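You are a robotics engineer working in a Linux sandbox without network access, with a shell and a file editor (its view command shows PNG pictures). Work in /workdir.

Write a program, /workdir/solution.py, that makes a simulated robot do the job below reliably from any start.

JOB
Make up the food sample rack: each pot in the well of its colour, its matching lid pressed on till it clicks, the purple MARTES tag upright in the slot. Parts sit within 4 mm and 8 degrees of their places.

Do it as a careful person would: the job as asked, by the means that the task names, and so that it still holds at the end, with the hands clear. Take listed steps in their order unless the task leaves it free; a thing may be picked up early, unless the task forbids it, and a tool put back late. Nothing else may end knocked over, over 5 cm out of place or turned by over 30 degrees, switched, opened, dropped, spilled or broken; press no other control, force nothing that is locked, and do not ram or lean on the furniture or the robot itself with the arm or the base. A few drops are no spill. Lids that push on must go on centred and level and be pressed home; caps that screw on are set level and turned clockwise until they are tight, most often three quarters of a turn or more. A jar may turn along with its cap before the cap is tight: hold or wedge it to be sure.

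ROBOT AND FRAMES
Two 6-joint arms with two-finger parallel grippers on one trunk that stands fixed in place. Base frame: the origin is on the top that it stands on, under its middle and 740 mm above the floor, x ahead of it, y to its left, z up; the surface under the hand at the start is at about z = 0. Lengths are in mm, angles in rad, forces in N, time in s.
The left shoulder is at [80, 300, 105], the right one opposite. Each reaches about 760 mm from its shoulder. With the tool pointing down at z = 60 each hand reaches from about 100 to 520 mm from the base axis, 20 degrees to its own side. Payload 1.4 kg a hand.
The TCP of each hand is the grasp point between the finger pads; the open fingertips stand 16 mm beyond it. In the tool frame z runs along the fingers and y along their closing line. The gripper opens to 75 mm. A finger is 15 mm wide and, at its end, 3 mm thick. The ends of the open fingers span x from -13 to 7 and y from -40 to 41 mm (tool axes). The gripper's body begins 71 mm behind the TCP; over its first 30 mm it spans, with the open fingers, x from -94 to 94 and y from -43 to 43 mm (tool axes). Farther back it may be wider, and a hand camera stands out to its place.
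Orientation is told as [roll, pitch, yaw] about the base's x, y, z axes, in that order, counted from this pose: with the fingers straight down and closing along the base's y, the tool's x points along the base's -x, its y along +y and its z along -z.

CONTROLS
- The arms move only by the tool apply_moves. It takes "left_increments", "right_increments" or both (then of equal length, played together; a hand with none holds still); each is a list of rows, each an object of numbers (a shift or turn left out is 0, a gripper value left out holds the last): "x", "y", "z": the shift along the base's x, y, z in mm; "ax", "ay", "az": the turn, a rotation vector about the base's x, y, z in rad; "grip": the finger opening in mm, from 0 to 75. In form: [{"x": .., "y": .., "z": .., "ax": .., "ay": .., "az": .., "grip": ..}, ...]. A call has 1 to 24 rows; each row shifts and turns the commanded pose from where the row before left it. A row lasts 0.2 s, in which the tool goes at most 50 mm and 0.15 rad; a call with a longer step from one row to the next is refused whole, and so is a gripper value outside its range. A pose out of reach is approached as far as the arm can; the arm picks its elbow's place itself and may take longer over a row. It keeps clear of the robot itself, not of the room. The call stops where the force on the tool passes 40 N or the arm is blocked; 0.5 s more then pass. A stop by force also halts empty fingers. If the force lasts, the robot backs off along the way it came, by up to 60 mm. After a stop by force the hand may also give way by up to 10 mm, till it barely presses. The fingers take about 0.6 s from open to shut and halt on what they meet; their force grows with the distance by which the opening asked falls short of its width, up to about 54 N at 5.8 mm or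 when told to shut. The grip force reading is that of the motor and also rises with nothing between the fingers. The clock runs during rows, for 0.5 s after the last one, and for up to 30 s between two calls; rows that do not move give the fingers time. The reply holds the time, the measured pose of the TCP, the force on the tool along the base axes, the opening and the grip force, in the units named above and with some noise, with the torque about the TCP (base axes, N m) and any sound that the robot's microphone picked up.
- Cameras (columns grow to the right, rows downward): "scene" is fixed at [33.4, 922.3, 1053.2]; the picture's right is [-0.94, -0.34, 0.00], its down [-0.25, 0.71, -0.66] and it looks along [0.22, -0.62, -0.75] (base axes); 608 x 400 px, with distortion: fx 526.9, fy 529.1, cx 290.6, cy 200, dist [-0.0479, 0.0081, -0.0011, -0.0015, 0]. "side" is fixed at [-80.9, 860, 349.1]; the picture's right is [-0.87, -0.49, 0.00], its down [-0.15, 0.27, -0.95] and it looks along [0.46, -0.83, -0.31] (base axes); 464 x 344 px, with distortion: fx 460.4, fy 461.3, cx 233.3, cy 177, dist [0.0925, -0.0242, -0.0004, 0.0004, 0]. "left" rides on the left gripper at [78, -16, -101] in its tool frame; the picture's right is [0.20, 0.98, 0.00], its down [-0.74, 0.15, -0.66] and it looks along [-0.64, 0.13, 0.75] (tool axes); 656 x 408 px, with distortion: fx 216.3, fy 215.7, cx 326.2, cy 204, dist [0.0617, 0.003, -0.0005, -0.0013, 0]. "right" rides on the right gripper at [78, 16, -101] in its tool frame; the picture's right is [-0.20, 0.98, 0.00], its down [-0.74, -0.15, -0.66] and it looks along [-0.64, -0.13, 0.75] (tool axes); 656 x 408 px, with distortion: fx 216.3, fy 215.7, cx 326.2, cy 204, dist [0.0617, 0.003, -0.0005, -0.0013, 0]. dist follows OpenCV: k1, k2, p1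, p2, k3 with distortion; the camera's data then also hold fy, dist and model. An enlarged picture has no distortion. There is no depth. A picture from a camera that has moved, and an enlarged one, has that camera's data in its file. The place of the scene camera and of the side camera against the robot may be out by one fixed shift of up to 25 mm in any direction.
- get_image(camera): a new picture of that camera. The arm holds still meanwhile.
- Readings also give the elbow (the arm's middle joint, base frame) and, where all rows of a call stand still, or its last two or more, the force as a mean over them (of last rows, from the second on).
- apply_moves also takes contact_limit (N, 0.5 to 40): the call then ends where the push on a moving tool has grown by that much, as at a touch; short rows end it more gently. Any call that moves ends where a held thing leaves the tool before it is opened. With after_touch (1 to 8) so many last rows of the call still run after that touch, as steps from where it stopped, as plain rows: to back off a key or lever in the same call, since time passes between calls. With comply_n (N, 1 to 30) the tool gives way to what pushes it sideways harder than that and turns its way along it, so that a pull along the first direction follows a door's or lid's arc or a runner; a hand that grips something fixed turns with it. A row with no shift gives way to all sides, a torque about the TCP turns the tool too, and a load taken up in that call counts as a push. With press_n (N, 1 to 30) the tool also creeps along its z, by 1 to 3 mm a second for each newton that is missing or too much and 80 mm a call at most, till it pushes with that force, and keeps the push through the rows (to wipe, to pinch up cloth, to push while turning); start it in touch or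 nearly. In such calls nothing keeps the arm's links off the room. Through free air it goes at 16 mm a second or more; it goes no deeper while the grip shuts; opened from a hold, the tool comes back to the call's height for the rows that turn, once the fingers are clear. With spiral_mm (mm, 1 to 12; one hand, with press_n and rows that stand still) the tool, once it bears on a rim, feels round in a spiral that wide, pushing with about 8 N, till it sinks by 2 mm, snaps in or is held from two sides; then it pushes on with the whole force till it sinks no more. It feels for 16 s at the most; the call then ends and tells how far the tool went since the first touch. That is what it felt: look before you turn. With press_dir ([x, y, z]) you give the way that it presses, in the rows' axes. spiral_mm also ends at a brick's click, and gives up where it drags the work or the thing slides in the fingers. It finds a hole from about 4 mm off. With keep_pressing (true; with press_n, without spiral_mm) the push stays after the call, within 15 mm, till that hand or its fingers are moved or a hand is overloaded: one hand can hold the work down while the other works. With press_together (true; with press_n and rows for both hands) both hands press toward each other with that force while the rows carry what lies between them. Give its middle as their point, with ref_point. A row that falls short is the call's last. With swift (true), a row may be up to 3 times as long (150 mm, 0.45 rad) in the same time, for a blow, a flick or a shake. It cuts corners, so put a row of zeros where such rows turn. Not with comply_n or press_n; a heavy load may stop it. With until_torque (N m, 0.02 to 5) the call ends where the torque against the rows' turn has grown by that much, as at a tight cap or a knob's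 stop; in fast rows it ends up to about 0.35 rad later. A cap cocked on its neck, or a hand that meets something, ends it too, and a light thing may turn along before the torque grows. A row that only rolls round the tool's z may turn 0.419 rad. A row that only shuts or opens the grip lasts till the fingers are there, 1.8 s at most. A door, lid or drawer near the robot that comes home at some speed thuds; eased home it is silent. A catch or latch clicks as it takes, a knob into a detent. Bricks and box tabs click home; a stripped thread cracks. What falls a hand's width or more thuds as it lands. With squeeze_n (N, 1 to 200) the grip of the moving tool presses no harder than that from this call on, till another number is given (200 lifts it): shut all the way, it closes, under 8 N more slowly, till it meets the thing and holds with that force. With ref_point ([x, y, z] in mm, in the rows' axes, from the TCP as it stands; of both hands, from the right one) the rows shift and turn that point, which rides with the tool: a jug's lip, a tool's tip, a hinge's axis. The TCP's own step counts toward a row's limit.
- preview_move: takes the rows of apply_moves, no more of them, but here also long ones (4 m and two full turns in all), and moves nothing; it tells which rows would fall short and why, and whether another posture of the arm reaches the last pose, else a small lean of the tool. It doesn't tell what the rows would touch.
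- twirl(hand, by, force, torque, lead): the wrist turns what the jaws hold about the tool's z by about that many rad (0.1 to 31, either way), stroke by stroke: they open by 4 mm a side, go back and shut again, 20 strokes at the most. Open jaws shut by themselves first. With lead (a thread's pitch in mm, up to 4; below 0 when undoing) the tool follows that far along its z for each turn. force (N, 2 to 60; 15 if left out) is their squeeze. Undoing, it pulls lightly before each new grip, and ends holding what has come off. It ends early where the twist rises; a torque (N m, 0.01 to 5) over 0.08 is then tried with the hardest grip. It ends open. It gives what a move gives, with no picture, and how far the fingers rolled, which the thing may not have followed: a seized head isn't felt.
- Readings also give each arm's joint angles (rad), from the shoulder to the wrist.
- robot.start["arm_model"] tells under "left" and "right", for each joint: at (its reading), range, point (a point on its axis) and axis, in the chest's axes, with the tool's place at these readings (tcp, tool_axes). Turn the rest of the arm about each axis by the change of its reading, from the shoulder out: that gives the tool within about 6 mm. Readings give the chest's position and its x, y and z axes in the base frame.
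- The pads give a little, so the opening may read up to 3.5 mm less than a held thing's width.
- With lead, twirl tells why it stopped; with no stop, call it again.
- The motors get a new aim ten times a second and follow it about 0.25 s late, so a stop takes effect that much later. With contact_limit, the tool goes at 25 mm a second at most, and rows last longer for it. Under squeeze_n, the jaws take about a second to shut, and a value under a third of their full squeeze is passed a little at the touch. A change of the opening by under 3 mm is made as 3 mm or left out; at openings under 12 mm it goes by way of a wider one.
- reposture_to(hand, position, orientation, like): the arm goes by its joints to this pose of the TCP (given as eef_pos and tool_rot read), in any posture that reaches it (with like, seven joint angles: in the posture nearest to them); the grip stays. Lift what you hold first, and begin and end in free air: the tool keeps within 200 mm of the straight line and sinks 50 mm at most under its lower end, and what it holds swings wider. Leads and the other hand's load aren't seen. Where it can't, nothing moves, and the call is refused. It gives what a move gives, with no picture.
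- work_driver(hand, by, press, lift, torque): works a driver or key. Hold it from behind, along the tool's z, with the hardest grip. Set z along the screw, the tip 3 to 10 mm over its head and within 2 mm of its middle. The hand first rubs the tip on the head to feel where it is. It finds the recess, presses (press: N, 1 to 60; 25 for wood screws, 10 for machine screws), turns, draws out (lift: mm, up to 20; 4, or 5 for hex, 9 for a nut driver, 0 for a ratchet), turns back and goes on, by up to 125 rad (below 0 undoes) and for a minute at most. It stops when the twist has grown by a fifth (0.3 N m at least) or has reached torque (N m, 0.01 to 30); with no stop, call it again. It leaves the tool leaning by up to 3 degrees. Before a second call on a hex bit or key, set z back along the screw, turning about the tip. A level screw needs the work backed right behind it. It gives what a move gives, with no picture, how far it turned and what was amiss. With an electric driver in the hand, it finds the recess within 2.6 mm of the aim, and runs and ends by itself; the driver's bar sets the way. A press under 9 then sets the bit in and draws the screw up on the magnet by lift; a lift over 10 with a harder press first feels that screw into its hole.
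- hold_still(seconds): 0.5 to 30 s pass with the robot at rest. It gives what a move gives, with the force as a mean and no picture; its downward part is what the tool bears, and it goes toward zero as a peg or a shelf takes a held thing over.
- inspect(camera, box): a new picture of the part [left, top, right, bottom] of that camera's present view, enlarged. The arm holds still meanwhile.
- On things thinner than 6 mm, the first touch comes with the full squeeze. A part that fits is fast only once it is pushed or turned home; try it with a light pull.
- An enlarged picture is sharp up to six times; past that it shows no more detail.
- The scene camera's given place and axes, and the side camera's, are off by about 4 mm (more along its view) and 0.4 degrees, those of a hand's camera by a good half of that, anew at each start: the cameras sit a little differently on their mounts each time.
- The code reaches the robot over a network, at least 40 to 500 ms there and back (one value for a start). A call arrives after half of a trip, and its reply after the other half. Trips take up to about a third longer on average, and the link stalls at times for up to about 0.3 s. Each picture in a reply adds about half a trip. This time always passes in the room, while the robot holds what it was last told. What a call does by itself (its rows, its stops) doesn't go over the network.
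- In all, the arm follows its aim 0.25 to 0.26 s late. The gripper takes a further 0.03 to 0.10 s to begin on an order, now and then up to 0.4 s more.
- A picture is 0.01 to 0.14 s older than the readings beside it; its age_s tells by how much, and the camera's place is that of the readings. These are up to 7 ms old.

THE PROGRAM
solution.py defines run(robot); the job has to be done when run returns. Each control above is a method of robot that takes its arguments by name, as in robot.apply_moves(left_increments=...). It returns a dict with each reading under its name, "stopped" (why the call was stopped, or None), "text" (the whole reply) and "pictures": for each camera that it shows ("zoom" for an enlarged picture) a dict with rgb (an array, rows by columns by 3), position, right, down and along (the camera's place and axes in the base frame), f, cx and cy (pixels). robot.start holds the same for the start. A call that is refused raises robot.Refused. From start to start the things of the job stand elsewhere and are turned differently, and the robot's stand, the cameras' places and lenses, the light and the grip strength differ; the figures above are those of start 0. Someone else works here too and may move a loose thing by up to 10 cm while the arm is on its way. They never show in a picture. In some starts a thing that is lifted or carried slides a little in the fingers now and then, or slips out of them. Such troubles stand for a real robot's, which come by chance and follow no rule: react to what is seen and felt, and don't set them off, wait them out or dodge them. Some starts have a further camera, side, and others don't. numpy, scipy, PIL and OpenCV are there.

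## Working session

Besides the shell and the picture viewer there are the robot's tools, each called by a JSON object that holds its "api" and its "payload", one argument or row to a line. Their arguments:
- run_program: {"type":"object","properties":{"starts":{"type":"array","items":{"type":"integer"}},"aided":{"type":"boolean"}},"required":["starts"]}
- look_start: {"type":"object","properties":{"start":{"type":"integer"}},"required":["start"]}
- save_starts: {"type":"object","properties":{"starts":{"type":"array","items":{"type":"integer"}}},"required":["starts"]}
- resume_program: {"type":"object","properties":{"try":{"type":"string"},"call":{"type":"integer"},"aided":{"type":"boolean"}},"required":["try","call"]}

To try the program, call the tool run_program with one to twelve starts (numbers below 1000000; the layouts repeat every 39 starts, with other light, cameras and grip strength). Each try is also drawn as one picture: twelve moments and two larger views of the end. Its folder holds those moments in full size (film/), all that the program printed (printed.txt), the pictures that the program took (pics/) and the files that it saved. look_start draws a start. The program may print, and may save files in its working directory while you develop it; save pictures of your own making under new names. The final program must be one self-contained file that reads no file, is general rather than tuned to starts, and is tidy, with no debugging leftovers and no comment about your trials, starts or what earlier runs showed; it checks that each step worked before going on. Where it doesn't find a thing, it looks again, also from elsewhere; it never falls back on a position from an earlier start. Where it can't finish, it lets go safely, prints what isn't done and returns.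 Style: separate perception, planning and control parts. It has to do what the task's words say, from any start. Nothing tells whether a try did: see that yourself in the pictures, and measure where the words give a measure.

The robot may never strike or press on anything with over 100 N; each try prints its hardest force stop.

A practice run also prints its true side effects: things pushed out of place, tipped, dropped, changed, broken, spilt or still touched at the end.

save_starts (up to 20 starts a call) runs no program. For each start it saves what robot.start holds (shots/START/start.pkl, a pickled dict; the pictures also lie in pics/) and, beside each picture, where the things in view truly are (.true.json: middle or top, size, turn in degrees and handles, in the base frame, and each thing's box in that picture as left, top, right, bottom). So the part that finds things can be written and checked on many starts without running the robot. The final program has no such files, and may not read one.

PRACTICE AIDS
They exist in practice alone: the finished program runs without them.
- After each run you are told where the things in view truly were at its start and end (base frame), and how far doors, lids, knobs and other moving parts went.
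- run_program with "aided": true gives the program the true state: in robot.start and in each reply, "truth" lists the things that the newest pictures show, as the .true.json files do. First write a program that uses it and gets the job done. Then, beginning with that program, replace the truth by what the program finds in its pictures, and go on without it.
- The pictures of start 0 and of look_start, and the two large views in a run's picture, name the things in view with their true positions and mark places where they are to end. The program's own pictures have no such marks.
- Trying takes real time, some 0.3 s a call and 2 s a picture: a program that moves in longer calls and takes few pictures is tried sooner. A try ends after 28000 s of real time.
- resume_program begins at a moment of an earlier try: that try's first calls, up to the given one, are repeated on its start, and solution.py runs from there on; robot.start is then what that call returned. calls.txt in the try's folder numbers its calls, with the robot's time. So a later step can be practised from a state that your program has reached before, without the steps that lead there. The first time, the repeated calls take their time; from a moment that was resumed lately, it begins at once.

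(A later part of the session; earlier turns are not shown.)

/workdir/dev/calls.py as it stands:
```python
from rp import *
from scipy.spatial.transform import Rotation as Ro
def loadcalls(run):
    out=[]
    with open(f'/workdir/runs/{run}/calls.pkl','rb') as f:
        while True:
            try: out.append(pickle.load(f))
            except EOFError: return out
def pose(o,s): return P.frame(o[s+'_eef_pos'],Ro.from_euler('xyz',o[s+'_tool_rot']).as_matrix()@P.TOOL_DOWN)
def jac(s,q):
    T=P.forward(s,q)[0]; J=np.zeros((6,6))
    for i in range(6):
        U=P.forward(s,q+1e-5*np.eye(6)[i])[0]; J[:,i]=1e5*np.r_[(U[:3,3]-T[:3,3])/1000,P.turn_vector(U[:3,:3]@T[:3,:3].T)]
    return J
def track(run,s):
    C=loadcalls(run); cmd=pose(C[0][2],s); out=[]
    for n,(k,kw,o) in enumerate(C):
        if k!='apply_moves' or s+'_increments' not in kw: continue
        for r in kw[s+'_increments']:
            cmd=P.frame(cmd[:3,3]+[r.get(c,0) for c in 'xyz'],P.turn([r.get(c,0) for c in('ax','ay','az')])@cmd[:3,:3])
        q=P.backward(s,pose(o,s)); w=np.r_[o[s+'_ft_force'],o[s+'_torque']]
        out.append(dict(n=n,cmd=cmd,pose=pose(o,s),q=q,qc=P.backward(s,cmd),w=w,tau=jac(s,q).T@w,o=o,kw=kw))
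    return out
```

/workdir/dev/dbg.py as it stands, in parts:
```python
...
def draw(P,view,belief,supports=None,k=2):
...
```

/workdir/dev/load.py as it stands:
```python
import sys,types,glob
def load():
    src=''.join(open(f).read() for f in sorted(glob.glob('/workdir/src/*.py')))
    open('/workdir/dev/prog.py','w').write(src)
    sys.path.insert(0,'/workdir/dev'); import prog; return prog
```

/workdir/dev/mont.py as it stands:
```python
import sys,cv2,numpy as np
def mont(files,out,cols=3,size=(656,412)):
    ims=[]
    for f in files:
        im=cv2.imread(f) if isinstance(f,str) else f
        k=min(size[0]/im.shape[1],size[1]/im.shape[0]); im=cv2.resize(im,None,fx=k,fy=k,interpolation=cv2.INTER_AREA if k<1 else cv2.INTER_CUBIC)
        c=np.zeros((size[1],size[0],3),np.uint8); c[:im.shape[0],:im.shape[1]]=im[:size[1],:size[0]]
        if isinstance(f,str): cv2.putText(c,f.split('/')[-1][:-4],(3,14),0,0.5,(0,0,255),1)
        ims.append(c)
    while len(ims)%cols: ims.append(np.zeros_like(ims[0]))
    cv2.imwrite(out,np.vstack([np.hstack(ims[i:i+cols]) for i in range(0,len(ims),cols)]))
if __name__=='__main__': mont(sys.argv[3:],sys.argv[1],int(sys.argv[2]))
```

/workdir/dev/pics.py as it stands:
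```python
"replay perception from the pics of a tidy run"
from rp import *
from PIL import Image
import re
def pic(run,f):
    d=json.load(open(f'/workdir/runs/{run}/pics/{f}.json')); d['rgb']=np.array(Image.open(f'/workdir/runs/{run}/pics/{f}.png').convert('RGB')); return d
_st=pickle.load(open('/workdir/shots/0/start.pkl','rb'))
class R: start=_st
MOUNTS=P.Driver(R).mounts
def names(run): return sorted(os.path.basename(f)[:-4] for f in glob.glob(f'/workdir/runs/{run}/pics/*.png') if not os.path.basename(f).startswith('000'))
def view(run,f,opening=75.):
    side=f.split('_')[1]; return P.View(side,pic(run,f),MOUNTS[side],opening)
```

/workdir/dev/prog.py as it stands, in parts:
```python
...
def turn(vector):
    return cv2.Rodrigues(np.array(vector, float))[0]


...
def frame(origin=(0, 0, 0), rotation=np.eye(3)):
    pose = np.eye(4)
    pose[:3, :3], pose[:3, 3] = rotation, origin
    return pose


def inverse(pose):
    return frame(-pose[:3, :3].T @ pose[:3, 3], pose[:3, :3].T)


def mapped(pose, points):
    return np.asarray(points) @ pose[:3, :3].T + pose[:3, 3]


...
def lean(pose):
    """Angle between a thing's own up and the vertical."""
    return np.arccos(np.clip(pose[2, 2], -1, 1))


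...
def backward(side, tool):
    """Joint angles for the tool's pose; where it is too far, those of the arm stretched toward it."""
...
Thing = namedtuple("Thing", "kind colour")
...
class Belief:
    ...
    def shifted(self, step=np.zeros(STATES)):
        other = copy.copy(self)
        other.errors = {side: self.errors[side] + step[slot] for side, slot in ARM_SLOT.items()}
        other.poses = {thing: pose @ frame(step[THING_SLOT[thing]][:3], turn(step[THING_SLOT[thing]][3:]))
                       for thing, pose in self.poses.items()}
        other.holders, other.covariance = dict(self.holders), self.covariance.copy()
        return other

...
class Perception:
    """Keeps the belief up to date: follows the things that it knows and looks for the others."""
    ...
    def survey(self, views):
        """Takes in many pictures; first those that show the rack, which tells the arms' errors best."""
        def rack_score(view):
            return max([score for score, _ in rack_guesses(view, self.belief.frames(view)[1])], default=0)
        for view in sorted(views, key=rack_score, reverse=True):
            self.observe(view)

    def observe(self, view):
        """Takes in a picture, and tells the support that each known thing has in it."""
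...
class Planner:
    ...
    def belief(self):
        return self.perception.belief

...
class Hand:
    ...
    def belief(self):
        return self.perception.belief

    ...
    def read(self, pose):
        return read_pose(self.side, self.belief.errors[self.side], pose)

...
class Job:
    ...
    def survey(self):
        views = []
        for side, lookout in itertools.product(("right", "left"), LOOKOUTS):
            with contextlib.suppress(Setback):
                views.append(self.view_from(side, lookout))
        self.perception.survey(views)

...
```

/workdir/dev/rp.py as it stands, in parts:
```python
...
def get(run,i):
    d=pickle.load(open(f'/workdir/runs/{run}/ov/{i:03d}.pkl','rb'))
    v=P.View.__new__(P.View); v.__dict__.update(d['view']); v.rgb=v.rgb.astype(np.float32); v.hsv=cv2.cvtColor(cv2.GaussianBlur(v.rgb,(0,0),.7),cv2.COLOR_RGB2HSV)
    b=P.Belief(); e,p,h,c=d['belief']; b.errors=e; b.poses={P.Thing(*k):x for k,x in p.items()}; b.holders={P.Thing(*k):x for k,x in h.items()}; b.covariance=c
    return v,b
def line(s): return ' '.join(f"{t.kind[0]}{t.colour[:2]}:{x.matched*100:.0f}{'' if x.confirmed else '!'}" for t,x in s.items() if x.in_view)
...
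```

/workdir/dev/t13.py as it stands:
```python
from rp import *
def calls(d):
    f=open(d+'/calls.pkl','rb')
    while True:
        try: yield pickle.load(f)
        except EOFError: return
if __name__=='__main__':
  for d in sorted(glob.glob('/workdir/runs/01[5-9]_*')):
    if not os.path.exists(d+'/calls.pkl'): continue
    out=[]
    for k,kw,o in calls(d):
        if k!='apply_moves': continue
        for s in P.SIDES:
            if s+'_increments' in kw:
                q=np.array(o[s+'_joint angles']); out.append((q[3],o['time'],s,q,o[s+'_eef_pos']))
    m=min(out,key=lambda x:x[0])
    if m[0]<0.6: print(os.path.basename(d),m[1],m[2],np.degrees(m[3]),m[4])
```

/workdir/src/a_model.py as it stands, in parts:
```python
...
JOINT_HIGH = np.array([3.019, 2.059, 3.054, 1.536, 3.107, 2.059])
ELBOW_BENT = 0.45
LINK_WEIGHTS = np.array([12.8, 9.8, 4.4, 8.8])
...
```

```bash
cd /workdir; python3 - <<'E'
import glob,os
N=sorted(os.path.basename(f)[:-4] for f in glob.glob('runs/018_start102/pics/*.png') if not os.path.basename(f).startswith('000'))
G=[l.split()[0] for l in open('runs/018_start102/calls.txt') if 'get_image' in l]
print([(n,g) for n,g in zip(N,G)][31:38])
E
cat > solution.py <<'E'
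import numpy as np
def run(robot):
    def show(o): print(o['time'],o['left_eef_pos'],o['left_tool_rot'],np.degrees(o['left_joint angles']).round(1),o['left_ft_force'],o['left_torque'])
    o=robot.hold_still(seconds=0.5); show(o)
    robot.get_image(camera='left')
    o=robot.hold_still(seconds=2); show(o)
    robot.get_image(camera='left'); robot.get_image(camera='scene'); robot.get_image(camera='side')
    for i in range(5):
        o=robot.apply_moves(left_increments=[dict(x=-3.,y=1.3),{}]); show(o); robot.get_image(camera='left')
E
```

```text
[('120_left', '98'), ('125_left', '102'), ('128_left', '105'), ('132_left', '108'), ('136_left', '112'), ('142_left', '117'), ('146_left', '120')]
```

{"api": "resume_program", "payload": {
  "try": "018_start102",
  "call": 91,
  "aided": true
}}

```text
start 102: the program ran to its end; ended at 163 s after 16 calls; force stops 0; side effects: none; picture: runs/020_start102/film.png
truly, at the start (base frame, mm): sample rack middle [175.0, -80.0, 22.0], turned 103.0 degrees; lentil sample middle [401.0, 176.0, 29.0], turned 84.0 degrees; fish sample middle [590.0, 57.0, 29.0], turned 63.0 degrees; meat sample middle [426.0, 291.0, 29.0], turned 130.0 degrees; spinach sample middle [227.0, 237.0, 29.0], turned 111.0 degrees; custard sample middle [503.0, 33.0, 29.0], turned -119.0 degrees; tuesday tag middle [492.0, -292.0, 32.0], turned -92.0 degrees; sample lid middle [367.0, -99.0, 7.0], turned 38.0 degrees; sample lid middle [233.0, -370.0, 7.0], turned -133.0 degrees; sample lid middle [401.0, -250.0, 7.0], turned -150.0 degrees; sample lid middle [427.0, -436.0, 7.0], turned -98.0 degrees; sample lid middle [349.0, -347.0, 7.0], turned -72.0 degrees; thursday tag middle [494.0, -207.0, 32.0], turned -92.0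 degrees; tag holder middle [494.0, -207.0, 12.0], turned -92.0 degrees; monday tag middle [496.0, -122.0, 32.0], turned -92.0 degrees; leaflet middle [681.0, -223.0, 133.0], turned -92.0 degrees
truly, at the end (base frame, mm): sample rack middle [175.0, -80.0, 22.0], turned 103.0 degrees; lentil sample middle [153.0, -166.0, 37.0], turned 22.0 degrees; fish sample middle [590.0, 57.0, 29.0], turned 63.0 degrees; meat sample middle [426.0, 291.0, 29.0], turned 130.0 degrees; spinach sample middle [227.0, 237.0, 29.0], turned 111.0 degrees; custard sample middle [503.0, 33.0, 29.0], turned -119.0 degrees; tuesday tag middle [492.0, -292.0, 32.0], turned -92.0 degrees; sample lid middle [367.0, -99.0, 7.0], turned 38.0 degrees; sample lid middle [233.0, -370.0, 7.0], turned -133.0 degrees; sample lid middle [401.0, -250.0, 7.0], turned -150.0 degrees; sample lid middle [427.0, -436.0, 7.0], turned -98.0 degrees; sample lid middle [349.0, -347.0, 7.0], turned -72.0 degrees; monday tag middle [496.0, -122.0, 32.0], turned -92.0 degrees; thursday tag middle [494.0, -207.0, 32.0], turned -92.0 degrees; tag holder middle [494.0, -207.0, 12.0], turned -92.0 degrees; leaflet middle [681.0, -223.0, 133.0], turned -92.0 degrees
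151.0 [580.5, 67.5, 99.6] [-0.012, -0.544, -0.435] [23.8 59.   0.  24.5 65.2 88.7 -1. ] [6.6, -1.4, 1.6] [0.01, 0.09, 0.02]
154.1 [580.5, 67.6, 99.6] [-0.012, -0.544, -0.435] [23.8 59.   0.  24.6 65.2 88.7 -1. ] [5.8, -2.3, 1.4] [0.02, 0.13, 0.02]
156.3 [577.8, 68.7, 110.5] [-0.012, -0.573, -0.436] [23.8 53.8  0.  32.6 60.8 88.7 -1. ] [-10.2, 3.8, -3.1] [-0.05, -0.08, -0.03]
157.8 [575.4, 69.6, 105.1] [-0.012, -0.567, -0.436] [23.8 52.2  0.  36.6 58.6 88.7 -1. ] [-6.7, 2.5, -2.8] [-0.04, -0.05, -0.01]
159.3 [571.3, 71.9, 102.6] [-0.012, -0.56, -0.436] [23.7 50.6  0.  40.2 57.2 88.7 -1. ] [0.8, -0.2, -0.4] [-0.01, -0.02, 0.02]
160.8 [569.3, 72.2, 104.9] [-0.011, -0.562, -0.436] [23.8 49.6  0.  41.5 56.7 88.7 -1. ] [2.9, -0.8, 2.0] [0.02, 0.05, 0.01]
162.3 [566.1, 74.6, 103.9] [-0.01, -0.56, -0.437] [23.7 48.   0.  44.5 55.4 88.7 -1.1] [3.9, -2.9, 0.8] [-0.03, -0.03, -0.01]
```

```bash
cd /workdir/dev; ls ../runs/020_start102/pics | grep png | tr '\n' ' '; cat > t14.py <<'E'
from pics import *
run='018_start102'; N=names(run); per=P.Perception(); per.survey([view(run,f) for f in N[:16]])
bp=P.Thing('pot','blue')
for f in ['047_left','051_left','109_left','117_left']: per.observe(view(run,f))
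ims=[]
for r,f in [(run,'113_left')]+[('020_start102',f) for f in names('020_start102') if 'left' in f]:
    v=view(r,f); b=per.belief.shifted(); s=per.observe(v); print(f,v.read[:3,3],line(s)); ims.append(dbg.draw(P,v,per.belief,s,2)[400:,400:1312]); per.belief=b
from mont import mont; mont(ims[:6],'m1.png',2,(684,312))
E
python3 t14.py
```

```text
114_left.png 116_left.png 118_left.png 119_scene.png 120_side.png 122_left.png 124_left.png 126_left.png 128_left.png 130_left.png 113_left [580.8  68.  101.3] pbl:0! pye:0!
114_left [581.   68.  101.2] pbl:0! pye:0!
116_left [580.4  67.9  99.4] pbl:85 pye:95
118_left [580.4  68.   99.4] pbl:84 pye:95
122_left [578.5  68.9 111.9] pbl:88 pye:93
124_left [575.5  70.2 105.1] pbl:85 pye:94
126_left [571.3  72.4 102.4] pbl:86 pye:90
128_left [569.6  73.2 104.9] pbl:88 pye:95
130_left [566.   74.5 103.7] pbl:88 pye:92
```

View /workdir/dev/m1.png

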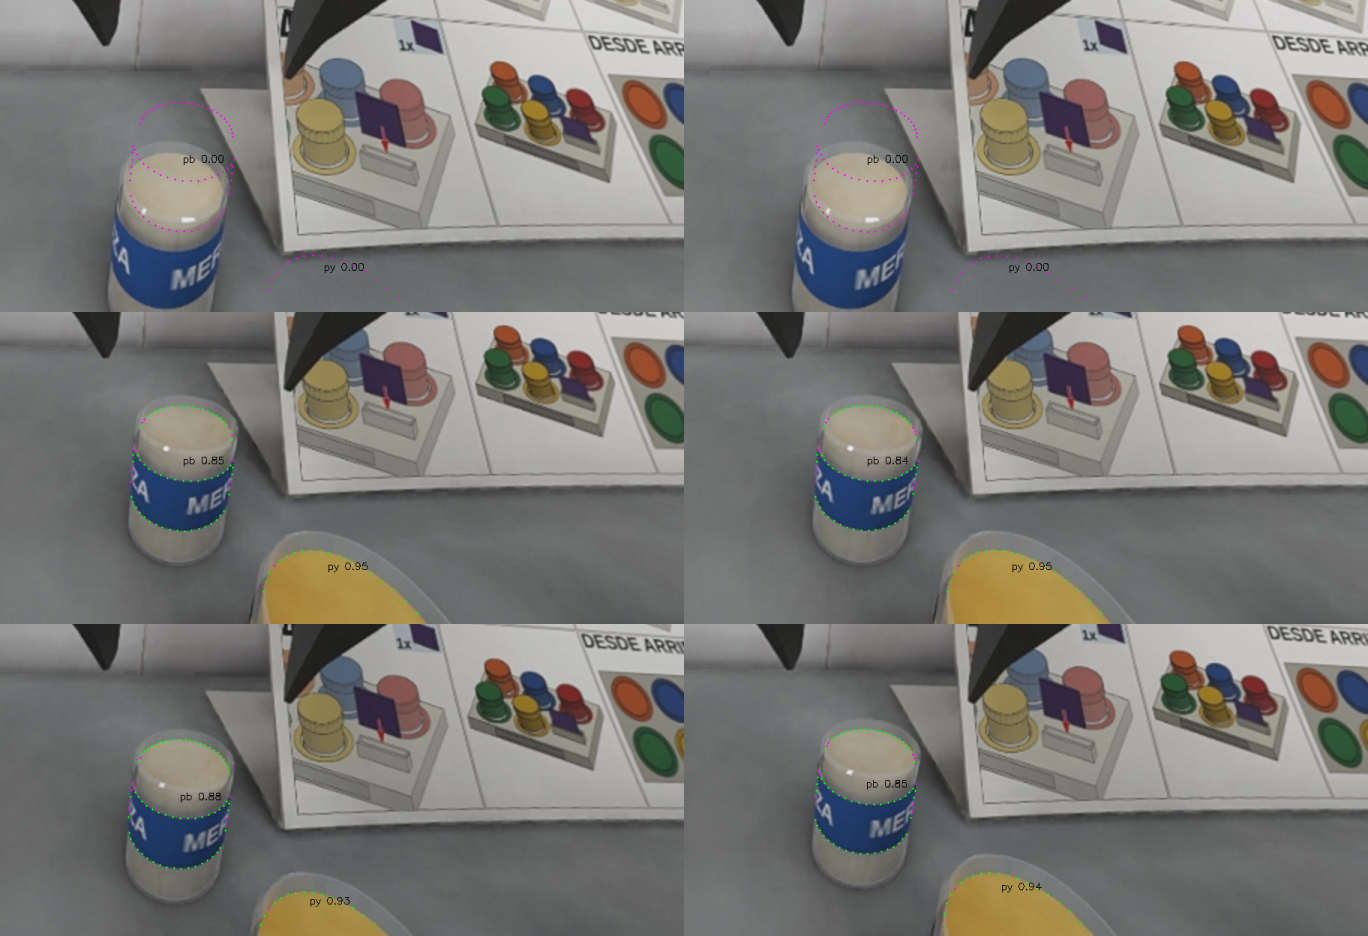

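```bash
cd /workdir/runs/018_start109/pics; python3 - <<'E'
import sys; sys.path.insert(0,'/workdir/dev')
from mont import mont
mont([f'{n}_right.png' for n in '343 346 350 353 357 361 364 366 368'.split()],'/workdir/dev/m1.png',3,(520,325))
E
cd /workdir/dev; python3 - <<'E'
from pics import *
for n in '340 343 346 350 353 357 361 364 366 368 372'.split():
    v=view('018_start109',n+'_right'); print(n,v.read[:3,3],np.degrees(P.backward('right',v.read)))
E
```

```text
340 [ 616.3 -452.9   61.8] [-15.6  41.3  70.7  24.6  88.5  -2.5]
343 [ 609.  -450.3  110.7] [-15.4  55.4  29.5  62.3  89.   -3.1]
346 [ 612.8 -449.3   24.1] [-15.2  55.4  48.7  45.7  88.9  -3.3]
350 [ 615.1 -449.2   57.7] [-15.1  57.1  37.9  54.6  88.9  -3.2]
353 [ 357.2 -393.8  279. ] [-40.6 -11.2  93.7  73.9  59.4  96.4]
357 [ 609.4 -453.    87.6] [-16.   57.3  30.7  61.2  87.9  -2.7]
361 [ 593.9 -446.8  125.7] [-15.8  53.2  29.4  66.1  87.9  -2.7]
364 [ 614.3 -450.5  112.4] [-15.5  56.3  27.8  62.1  88.2  -2.9]
366 [ 626.6 -454.    42.1] [-15.5  55.4  45.8  44.8  88.1  -3. ]
368 [ 622.9 -453.4   11.1] [-15.4  55.2  53.   38.5  88.4  -3.4]
372 [ 268.2 -250.6   99.8] [ 18.3 -33.9 137.1  45.5 100.5  15.7]
```

View /workdir/dev/m1.png

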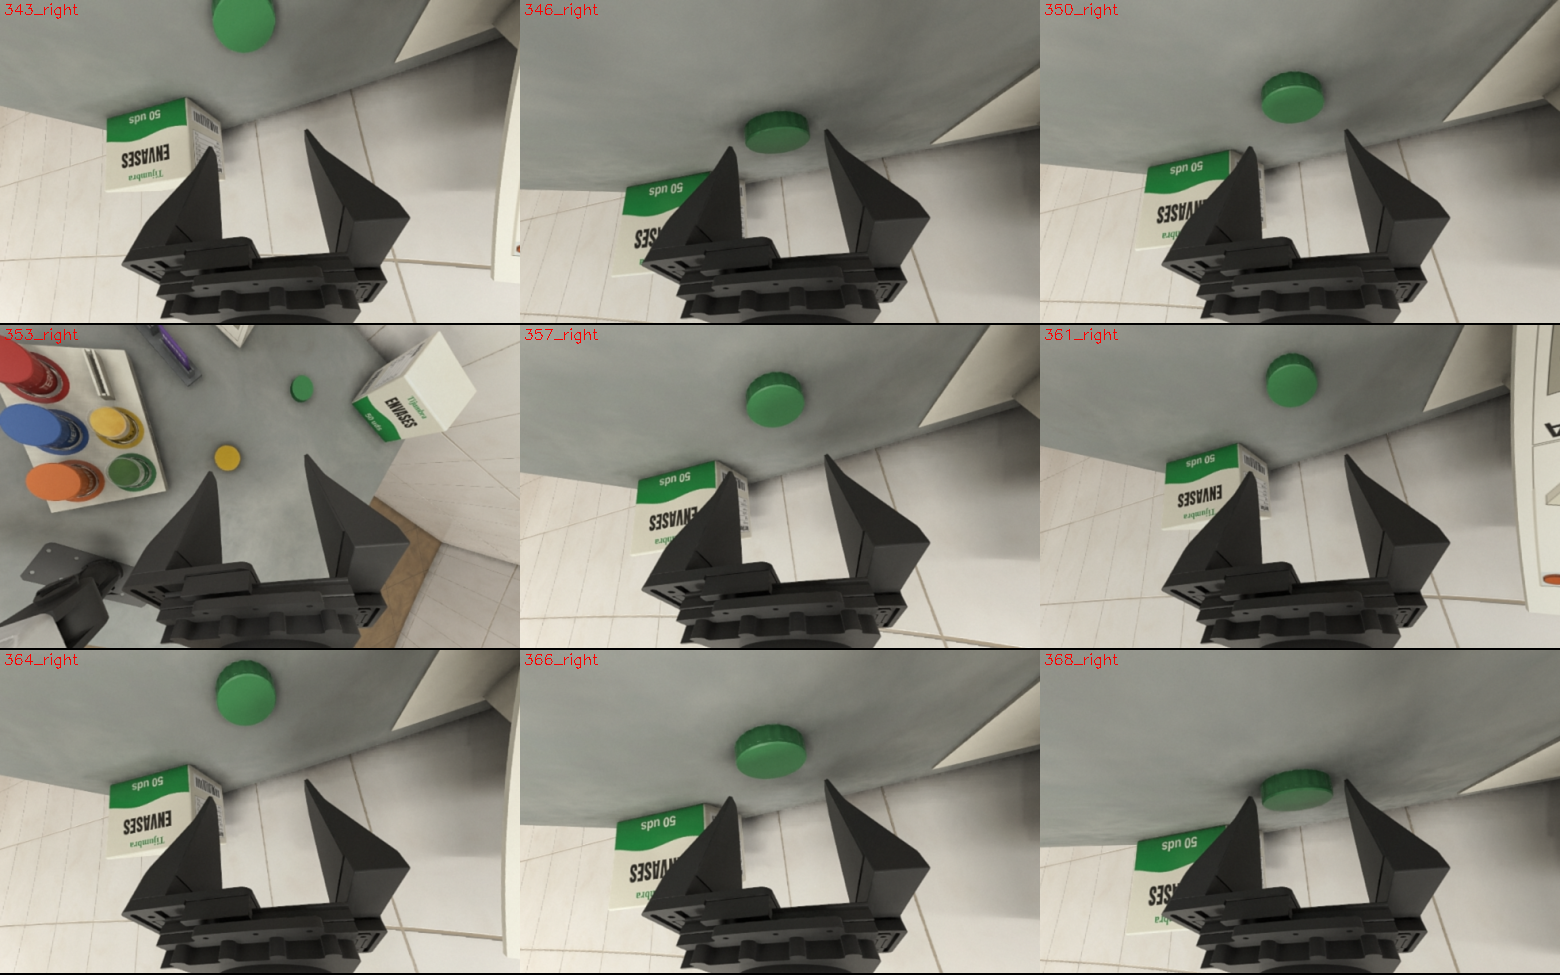

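```bash
cd /workdir/runs/018_start109/pics; python3 - <<'E'
import sys; sys.path.insert(0,'/workdir/dev')
from mont import mont
mont([f'{n}_right.png' for n in '304 308 313 320 323 326 329 340'.split()],'/workdir/dev/m1.png',4,(440,275))
E
cd /workdir/dev; python3 - <<'E'
from pics import *
for n in '304 308 313 320 323 326 329 340'.split():
    v=view('018_start109',n+'_right'); print(n,v.read[:3,3],np.degrees(P.backward('right',v.read)))
E
cat t2.py
```

```text
304 [ 615.9 -450.1   12.8] [-15.2  53.2  56.2  37.8  89.   -3. ]
308 [ 266.9 -254.2   96.3] [ 18.1 -33.8 137.6  45.5 101.4  15.9]
313 [ 266.1 -256.5   82.8] [ 17.7 -33.6 140.5  42.9 101.5  15.8]
320 [ 265.1 -256.9   95.7] [ 17.2 -33.3 137.2  46.5 100.8  15.5]
323 [ 610.1 -450.7   81.2] [-15.3  60.2  26.2  64.   89.1  -3.1]
326 [ 620.8 -452.4   97.5] [-15.5  39.3  67.4  27.4  88.3  -2.6]
329 [ 617.1 -452.7   12.5] [-15.5  44.   77.8  14.4  88.6  -2.5]
340 [ 616.3 -452.9   61.8] [-15.6  41.3  70.7  24.6  88.5  -2.5]
import sys,pickle,time,json; sys.path.insert(0,'/workdir/dev')
from load import load; P=load(); import numpy as np,dbg
def world(st):
    truth=json.load(open(f'/workdir/shots/{st}/pics/000_scene.true.json'))['things']
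    import glob
    for f in glob.glob(f'/workdir/shots/{st}/pics/*.true.json'):
        for t in json.load(open(f))['things']:
            if not any(t['centre']==u['centre'] and t['name']==u['name'] for u in truth): truth.append(t)
    per=P.Perception(); b=per.belief; cols=list(P.WELLS); np.random.default_rng(st).shuffle(cols)
    for t in truth:
        n=t['name'].split(); T=P.frame((*t['centre'][:2],6 if n[-1]=='tag' else 0),P.turn(np.radians(t['yaw']+90*(n[-1]=='tag'))*P.Z))
        if t['name']=='sample rack': th=P.RACK
        elif t['name']=='sample lid': th=P.Thing('lid',cols.pop())
        elif n[-1]=='sample': th=P.Thing('pot',dbg.FOODN[n[0]])
        elif n[-1]=='tag': th=P.Thing('tag',{'tuesday':'purple','thursday':'pink','monday':'teal'}[n[0]])
        else: continue
        b.put(th,T,[1]*6)
    return per
if __name__=='__main__':
  for st in eval(sys.argv[1]):
    per=world(st); pl=P.Planner(per); b=per.belief; out=[]; t0=time.time()
    for th in [*P.POTS,*P.LIDS,P.TAG]:
        s=''
        if th not in b.poses: out.append('-'); continue
        for k in range(3):
            plan=next(pl.plans(th),[None])[0]
            if plan is None: s+='NONE'; break
            a,c=[np.degrees(P.to_polar(plan.side,x)) for x in(plan.start@P.inverse(plan.held),plan.end@P.inverse(plan.held))]
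            s+=f'{plan.side[0]}{-a[4]:.0f}/{a[3]:.0f}/{c[3]:.0f}'
            b.put(th,plan.end,[1]*6)
            if plan.end[2,3]>1: break
            s+='>'
        out.append(s)
    print(st,f'{time.time()-t0:.0f}s',' '.join(out),flush=True)
```

View /workdir/dev/m1.png

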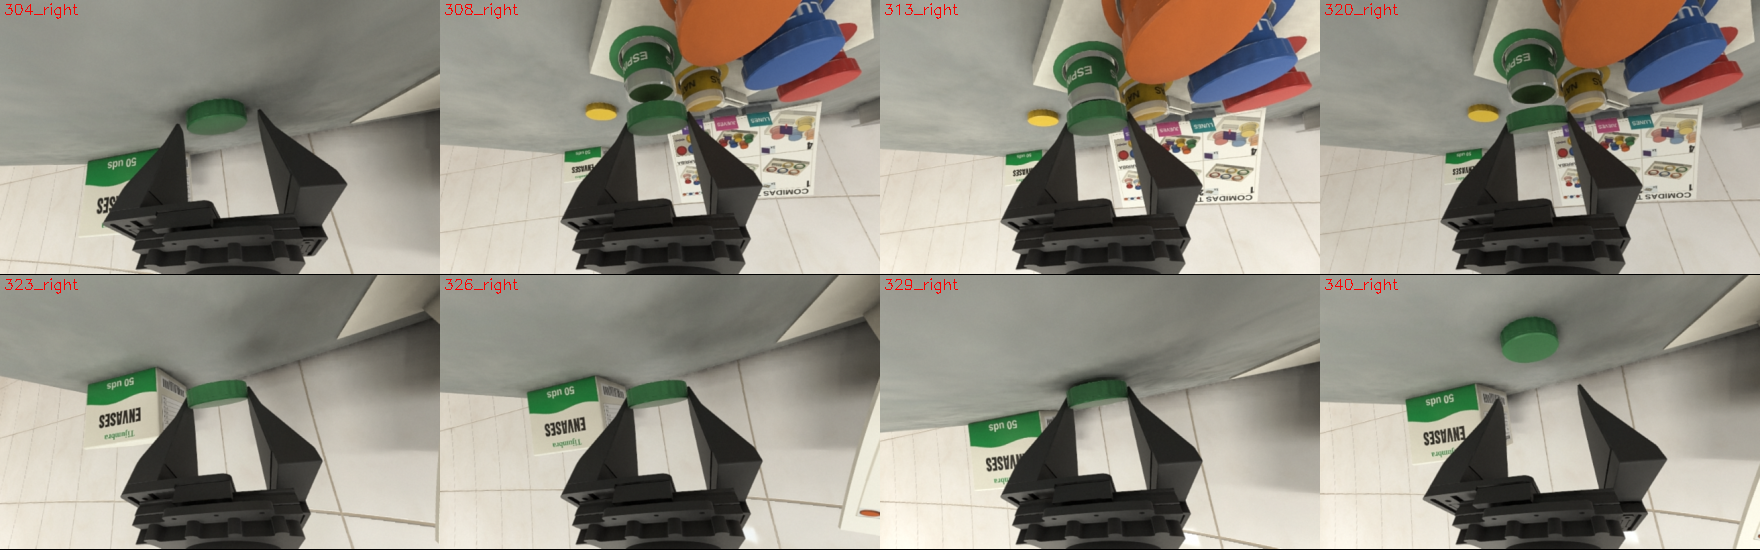

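```bash
cd /workdir/runs; for f in $(grep -l "left the tool" */log.txt); do echo $f $(awk '/=====/{p=$0} /Setback.*left the tool/{print p, $4,$5}' $f); done; cd ../dev; sed -i 's/^ELBOW_BENT = 0.45/ELBOW_BENT = 0.55/' ../src/a_model.py; nproc; (python3 t2.py 'range(0,20)' > /tmp/a.txt & python3 t2.py 'range(20,39)' > /tmp/b.txt; wait); cat /tmp/a.txt /tmp/b.txt | sed -E 's#/-?[0-9]+/-?[0-9]+##g'
```

```text
013_start3/log.txt ===== the orange pot row 5
014_start20/log.txt ===== the blue pot row 5
015_start33/log.txt ===== the blue pot row 6
017_start29/log.txt ===== the yellow pot row 5
2
0 3s l8 l8 l8 l15 l8 r8 r15 l22 r8 r8 r29
1 2s l8 l8 l15 l8 l29 r29 r22 r15 l15 - l29
2 3s l8 l8 l15 l8 l8 r36 l8 l15 r29 r15 r15
3 3s l8 l8 l15 l8 l15 l8 r22 r22 r22 r15 r22
4 3s l15 l8 l8 l8 l8 r8 r8 r15 r15 r15 r29
5 3s l8 l8 l8 l8 l8 r8 r8 r15 r8 r8 r15
6 3s l8 l8 r8 l8 l22 r8 r8 r8 r15 r8 r15
7 2s l22 l15 l8 l36 l15 r8 r8 r8 r-0 r8 r22
8 3s l22 l15 l8 l8 l15 r8 r8 r15 r15 l8 r29
9 2s l22 l15 l22 l8 l15 r15 r-0 r8 r22 r15 r15
10 3s l8 l8 l29 l8 l8 r15 r22 r29 r8 r8 l22
11 3s l8 l8 l15 l8 l8 l22 l15 r15 r22 r15 r29
12 3s l8 l15 r22 l22 l22 r22 r15 r22 r15 r8 r22
13 3s l22 l-0 l8 l-0 l22 r15 l8 r29 r8 r8 r22
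14 3s l8 l8 l8 l8 l8 r8 r8 l15 r8 r15 r22
15 2s l36 l36 r22 r15 l22 r36 r8 r8 r8 r22 r15
16 3s l15 l15 r15 l8 l15 r8 r8 r8 r8 r8 r15
17 3s l29 r15 l15 l15 l15 r8 r8 r8 r15 r15 r15
18 3s l15 l8 l8 l15 l8 r8 r8 r8 r15 r15 l29
19 3s l8 r15 l29 r29 r8 r-0 r22 r8 r8 r8 r15
20 3s l8 l36 l8 l15 l8 r15 r8 r8 r8 r8 r15
21 3s l8 l8 l8 l8 l15 l8 r8 r15 r8 r15 l22
22 3s l8 l8 l8 l8 l8 r8 r15 r22 r8 r8 l15
23 3s l8 l8 l15 l8 l8 r8 r15 r22 r22 r8 r15
24 3s l22 l36 l8 l22 l29 r8 r8 r8 r8 r8 r8
25 2s l29 l8 l8 l8 l22 r15 r22 r8 l29 l8 r29
26 3s l8 l8 l8 l8 l15 l15 r8 r15 r15 r8 r29
27 4s l8 l8 l8 l8 l15 l22 l29 r15 l-0 l8 l-0
28 3s l8 l8 l8 l8 l8 r8 l15 l8 r15 l8 l15
29 3s l8 l8 l15 l8 l15 r8 r8 r15 r8 r8 r15
30 3s r15 l15 l8 l36 l29 r8 r29 r8 r8 r8 r22
31 3s r8 r8 l22 r36 l36 r8 r36 r8 r22 r15 r15
32 3s l15 l8 l15 l8 l15 r29 r15 r8 r22 r15 l29
33 3s l22 l36 r8 l15 l15 r8 r8 r8 r-8 r8 r22
34 3s l8 l8 l8 l8 l15 r36 r22 r15 l22 l8 r15
35 3s l8 l8 l8 l15 l15 r8 r8 r8 r8 r8 r15
36 3s l22 l8 l8 l8 l8 r8 r22 r15 r8 r8 r29
37 3s r8 r15 l8 l8 l15 r8 r22 r8 r15 r8 r15
38 3s l8 l15 l15 l8 l8 l8 l15 l15 l22 r29 l22
```

```bash
cd /workdir/runs; awk '/===== the green lid/{c++} c==1' 019_start109/log.txt | head -30 | cut -c1-190; cd ../dev; python3 t11.py 019 | head -30
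```

```text
===== the green lid
  #268 preview []
  #269 t409 r n16 d[ 270.2 -355.8   -1.9]   -> [ 609.3 -448.7  108.3] F[ 8.7 -3.   2.1] w75.0 g0.0  
 v73 r lgr:88  play [ -5 -14 -13  -8   1   0]
  #271 t412 r n10 d[  3.3  -0.8 -72.9]   -> [ 613.1 -450.1   36.2] F[-0.9  0.1 -0.8] w75.0 g0.1  
 v74 r lgr:98  play [-2 12 14 14  0  0]
  #273 t414 r n6 d[  2.7  -0.7 -23.3]   -> [ 616.4 -452.9   14.4] F[ 6.3 -1.1  1.5] w75.0 g0.0  
  #274 t416 r n6 d[-0.6  2.1 -1.5]   -> [ 615.5 -449.5   10.3] F[ 0.6 -0.2  0.9] w75.0 g0.0  
  #275 t417 r n6 d[ 0.3 -1.3  2.6]   -> [ 616.8 -450.7   14.7] F[-0.4  0.4  0. ] w75.0 g0.0  
  #276 t419 r n6 d[-1.  -0.1 -1.8]   -> [ 614.3 -450.    10.6] F[ 1.7 -0.5  0.6] w75.0 g0.0  
  #277 t421 r n6 d[ 1.5 -0.8  2.3]   -> [ 616.6 -450.5   12.7] F[-5.1  0.7  0.2] w75.0 g0.0  
 v75 r lgr:88  play [ 5 12  8  4 -1  1]
    TRUTH sample lid [619.0, -452.0, 7.0] yaw -124.0 tilt 0
  #279 t423 r n2 d[0 0 0] [0.0] {'squeeze_n': 35} -> [ 616.4 -450.5   10.8] F[-1.9  0.3  0.8] w54.9 g33.4  
  #280 preview []
    TRUTH sample lid [270.0, -254.0, 92.0] yaw -112.0 tilt 1
  #281 t428 r n21 d[-351.2  194.6   85.6]   -> [ 266.2 -256.5   97. ] F[1.2 0.8 1.1] w54.9 g33.4  
 v76 r rwh:96 pgr:79 pye:89 lor:88 lbl:91 lre:100 lgr:91 lye:98 tpi:97 tte:94  HELD [ 5.4 -0.1 16.7] [ 0.3 -0.3] play [ 8  1  5 11 -5 11]
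    TRUTH sample lid [268.0, -254.0, 77.0] yaw -112.0 tilt 1
  #283 t430 r n6 d[  0.    0.4 -15.3]   -> [ 264.8 -256.2   82.5] F[ 0.2 -0.4  0.8] w54.9 g33.7  
    TRUTH sample lid [270.0, -254.0, 76.0] yaw -112.0 tilt 1
  #284 t432 r n6 d[ 1.4  0.1 -0.8]   -> [ 266.2 -255.4   81.5] F[0.7 0.4 0.8] w54.9 g33.5  
  #285 t434 r n6 d[ 0.  -0.7  0.2]   -> [ 266.2 -255.5   81.8] F[0.3 1.2 1.5] w54.9 g33.1  
  #286 t436 r n6 d[ 0.  -0.6 -0.1]   -> [ 266.8 -256.8   81.2] F[1.5 1.  1.1] w54.9 g33.0  
  #287 t437 r n6 d[-0.6  0.7  0.5]   -> [ 265.7 -256.4   82.1] F[ 0.1 -0.1  0.2] w54.9 g33.4  
 v77 r rwh:92 pgr:76 pye:83 lor:100 lbl:88 lre:94 lgr:74 lye:100 tpi:94 tte:94  HELD [ 5.4 -0.1 16.9] [ 0.1 -0.4] play [ 5  4  3  5 -3  4]
    TRUTH sample lid [270.0, -254.0, 63.0] yaw -112.0 tilt 0
  #289 t440 r n7 d[  0.    0.  -18.1]   -> [ 266.1 -256.1   67.9] F[0.2 0.  5.2] w54.9 g33.6  
  #290 t441 r n3 d[ 0.  0. -4.]   -> [ 266.4 -256.3   67.5] F[-2.9 -0.4  8.3] w54.9 g32.7  
  #291 t442 r n2 d[0 0 0] [67.9]  -> [ 267.2 -256.2   62.9] F[1.  0.7 3. ] w68.0 g0.0  
pot 10 mean [369.3  20.7   0.    0.    0.    0.8  -0.2   2.3   0.6] sd [119.2  10.7   0.    0.    0.    0.6   0.5   0.5   1.1]
tag 2 mean [343.4  11.7   0.    0.    0.   -0.1  -0.5   1.6   2.3] sd [15.   2.   0.   0.   0.   0.1  0.1  0.   0.3]
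lid 10 mean [242.9   9.5  -0.2  -0.   40.8   0.4   0.1   3.1   3.3] sd [52.8  8.7  0.6  0.3  0.9  0.4  0.4  0.6  1.4]
109 r r285 t 4 err  0.0  0.0 41.0 drift -0.4 -0.3 short  3.6 F 2.9
102 r r155 t 4 err -1.4  0.2 41.0 drift  0.8  0.5 short  3.4 F 2.9
109 r r181 t 4 err -0.8  0.5 40.0 drift  0.7 -0.4 short  3.4 F 4.6
102 r r217 t 5 err  0.0  0.0 43.0 drift  0.8  0.3 short  1.9 F 2.6
102 r r224 t 5 err  0.8 -0.6 41.0 drift  0.4 -0.2 short  2.7 F 5.2
102 r r267 t 5 err -0.8 -0.6 41.0 drift  0.2  0.8 short  2.7 F 0.1
102 r r283 t 6 err  0.0  0.0 41.0 drift  0.1  0.0 short  2.6 F 2.7
109 r r343 t11 err  0.0  0.0 40.0 drift  0.4  0.1 short  3.8 F 3.3
109 r r262 t19 err  0.0  0.0 40.0 drift  0.6 -0.3 short  3.5 F 3.4
109 r r210 t32 err  0.0  0.0 40.0 drift  0.5  0.2 short  3.9 F 5.2
```

```bash
cd /workdir/dev; cat > t15.py <<'E'
"final belief against the truth, in the rack's frame"
from t13 import *
rows=[]
for d in sorted(sum([glob.glob(f'/workdir/runs/{g}_*') for g in sys.argv[1].split(',')],[])):
    run=os.path.basename(d); n=len(glob.glob(d+'/ov/*.pkl')); v,b=get(run,n-1); T={}
    for l in open(d+'/log.txt'):
        if 'TRUTH' in l:
            import re; m=re.match(r'\s*TRUTH (.*) (\[.*\]) yaw (\S+) tilt (\S+)',l); c=np.array(eval(m[2])); T.setdefault(m[1],[]).append((c,float(m[3])))
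    st=next(calls(d))[2]['truth']; rk=[t for t in st if t['name']=='sample rack'][0]
    A=P.frame((*rk['centre'][:2],0),P.turn(np.radians(rk['yaw'])*P.Z))@P.inverse(b.poses[P.RACK]); s=''
    for nm,col in dbg.FOODN.items():
        c=T[nm+' sample'][-1][0]; p=(A@b.poses[P.Thing('pot',col)]); l=(A@b.poses[P.Thing('lid',col)])
        e=(np.linalg.norm(P.mapped(p,47*P.Z)[:2]-c[:2]),np.degrees(P.lean(p)),np.linalg.norm(l[:2,3]-c[:2]),l[2,3]-55,np.degrees(P.lean(l))); rows.append(e); s+=' |%.1f %.1f; %.1f %.1f %.1f'%e
    print(run[4:],s)
print(np.mean(rows,0),np.max(rows,0))
E
python3 t15.py 017,019
```

```text
start0  |1.0 0.1; 1.4 0.1 0.7 |0.2 0.1; 0.2 1.1 0.7 |0.2 0.2; 0.7 0.1 0.3 |0.7 0.3; 0.6 1.1 0.2 |0.5 0.1; 0.5 -0.3 0.4
start25  |0.6 0.1; 0.5 0.2 0.6 |1.2 0.1; 1.0 -0.0 0.8 |0.8 0.3; 0.4 0.1 0.1 |1.2 0.2; 0.0 0.1 0.8 |1.5 0.3; 1.1 -0.0 0.6
start26  |0.3 0.4; 0.2 -0.2 0.7 |0.3 0.1; 0.7 0.1 0.2 |0.3 0.2; 0.7 0.1 0.5 |1.0 0.3; 0.4 -0.0 0.5 |0.5 0.2; 0.5 0.0 0.4
start29  |0.9 0.1; 1.0 0.8 0.5 |0.7 0.2; 0.5 -0.1 0.6 |0.6 0.2; 0.8 0.7 0.7 |0.7 0.3; 1.0 0.1 0.1 |0.8 0.3; 1.0 0.9 0.4
start30  |0.8 0.4; 0.8 -0.1 0.6 |0.2 0.0; 0.5 0.1 0.3 |0.5 0.3; 0.2 0.1 0.5 |2.9 0.2; 3.4 0.1 0.3 |0.2 0.4; 0.7 0.1 0.5
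start31  |0.9 0.4; 0.4 0.8 1.0 |0.8 0.1; 0.5 -0.0 0.3 |1.1 0.6; 0.6 0.1 0.4 |1.9 0.4; 0.6 0.2 0.5 |0.7 0.4; 0.4 0.1 0.9
start32  |1.0 0.3; 0.4 -0.1 0.8 |1.6 0.2; 1.6 0.7 0.9 |0.4 0.1; 0.3 0.2 0.4 |1.3 0.2; 0.6 -0.3 0.7 |0.7 0.5; 0.8 0.9 0.8
start33  |1.2 0.2; 1.0 0.7 0.1 |0.9 0.0; 0.5 0.9 0.9 |0.8 0.1; 0.6 0.3 0.5 |1.5 0.2; 1.1 0.8 1.2 |1.0 0.2; 1.3 0.0 0.1
start34  |1.4 0.3; 1.1 -0.1 0.3 |1.8 0.1; 1.2 1.0 0.9 |1.0 0.2; 0.7 0.3 0.5 |1.2 0.2; 1.1 0.0 1.1 |0.7 0.2; 0.9 0.0 0.3
start35  |0.9 0.6; 0.5 -0.2 0.5 |0.9 0.2; 1.2 1.0 0.5 |1.0 0.3; 0.5 0.1 0.5 |0.9 0.2; 0.5 -0.1 0.2 |0.5 0.4; 0.4 0.1 0.3
start36  |1.1 0.6; 0.7 0.5 0.8 |0.9 0.0; 0.7 1.0 0.7 |1.0 0.5; 1.2 0.9 1.0 |1.4 0.2; 0.6 0.2 0.2 |1.2 0.8; 1.0 -0.1 0.1
start37  |0.4 0.2; 0.4 0.3 0.1 |0.2 0.1; 0.4 -0.2 0.6 |0.8 0.2; 1.0 0.2 0.2 |0.7 0.2; 0.8 -0.0 0.9 |0.3 0.2; 0.2 0.9 0.5
start102  |0.4 0.3; 0.4 0.7 0.3 |0.7 0.1; 0.8 1.0 0.2 |0.8 0.6; 0.3 -0.0 0.4 |2.0 0.5; 1.7 0.8 0.4 |0.5 0.1; 0.2 0.0 0.4
start109  |0.1 0.3; 0.3 -0.1 0.8 |0.9 0.1; 0.8 0.1 0.2 |0.8 0.3; 0.1 0.1 0.6 |1.4 0.3; 0.5 0.3 0.7 |0.4 0.2; 0.2 0.1 0.6
[0.9 0.3 0.7 0.3 0.5] [2.9 0.8 3.4 1.1 1.2]
```

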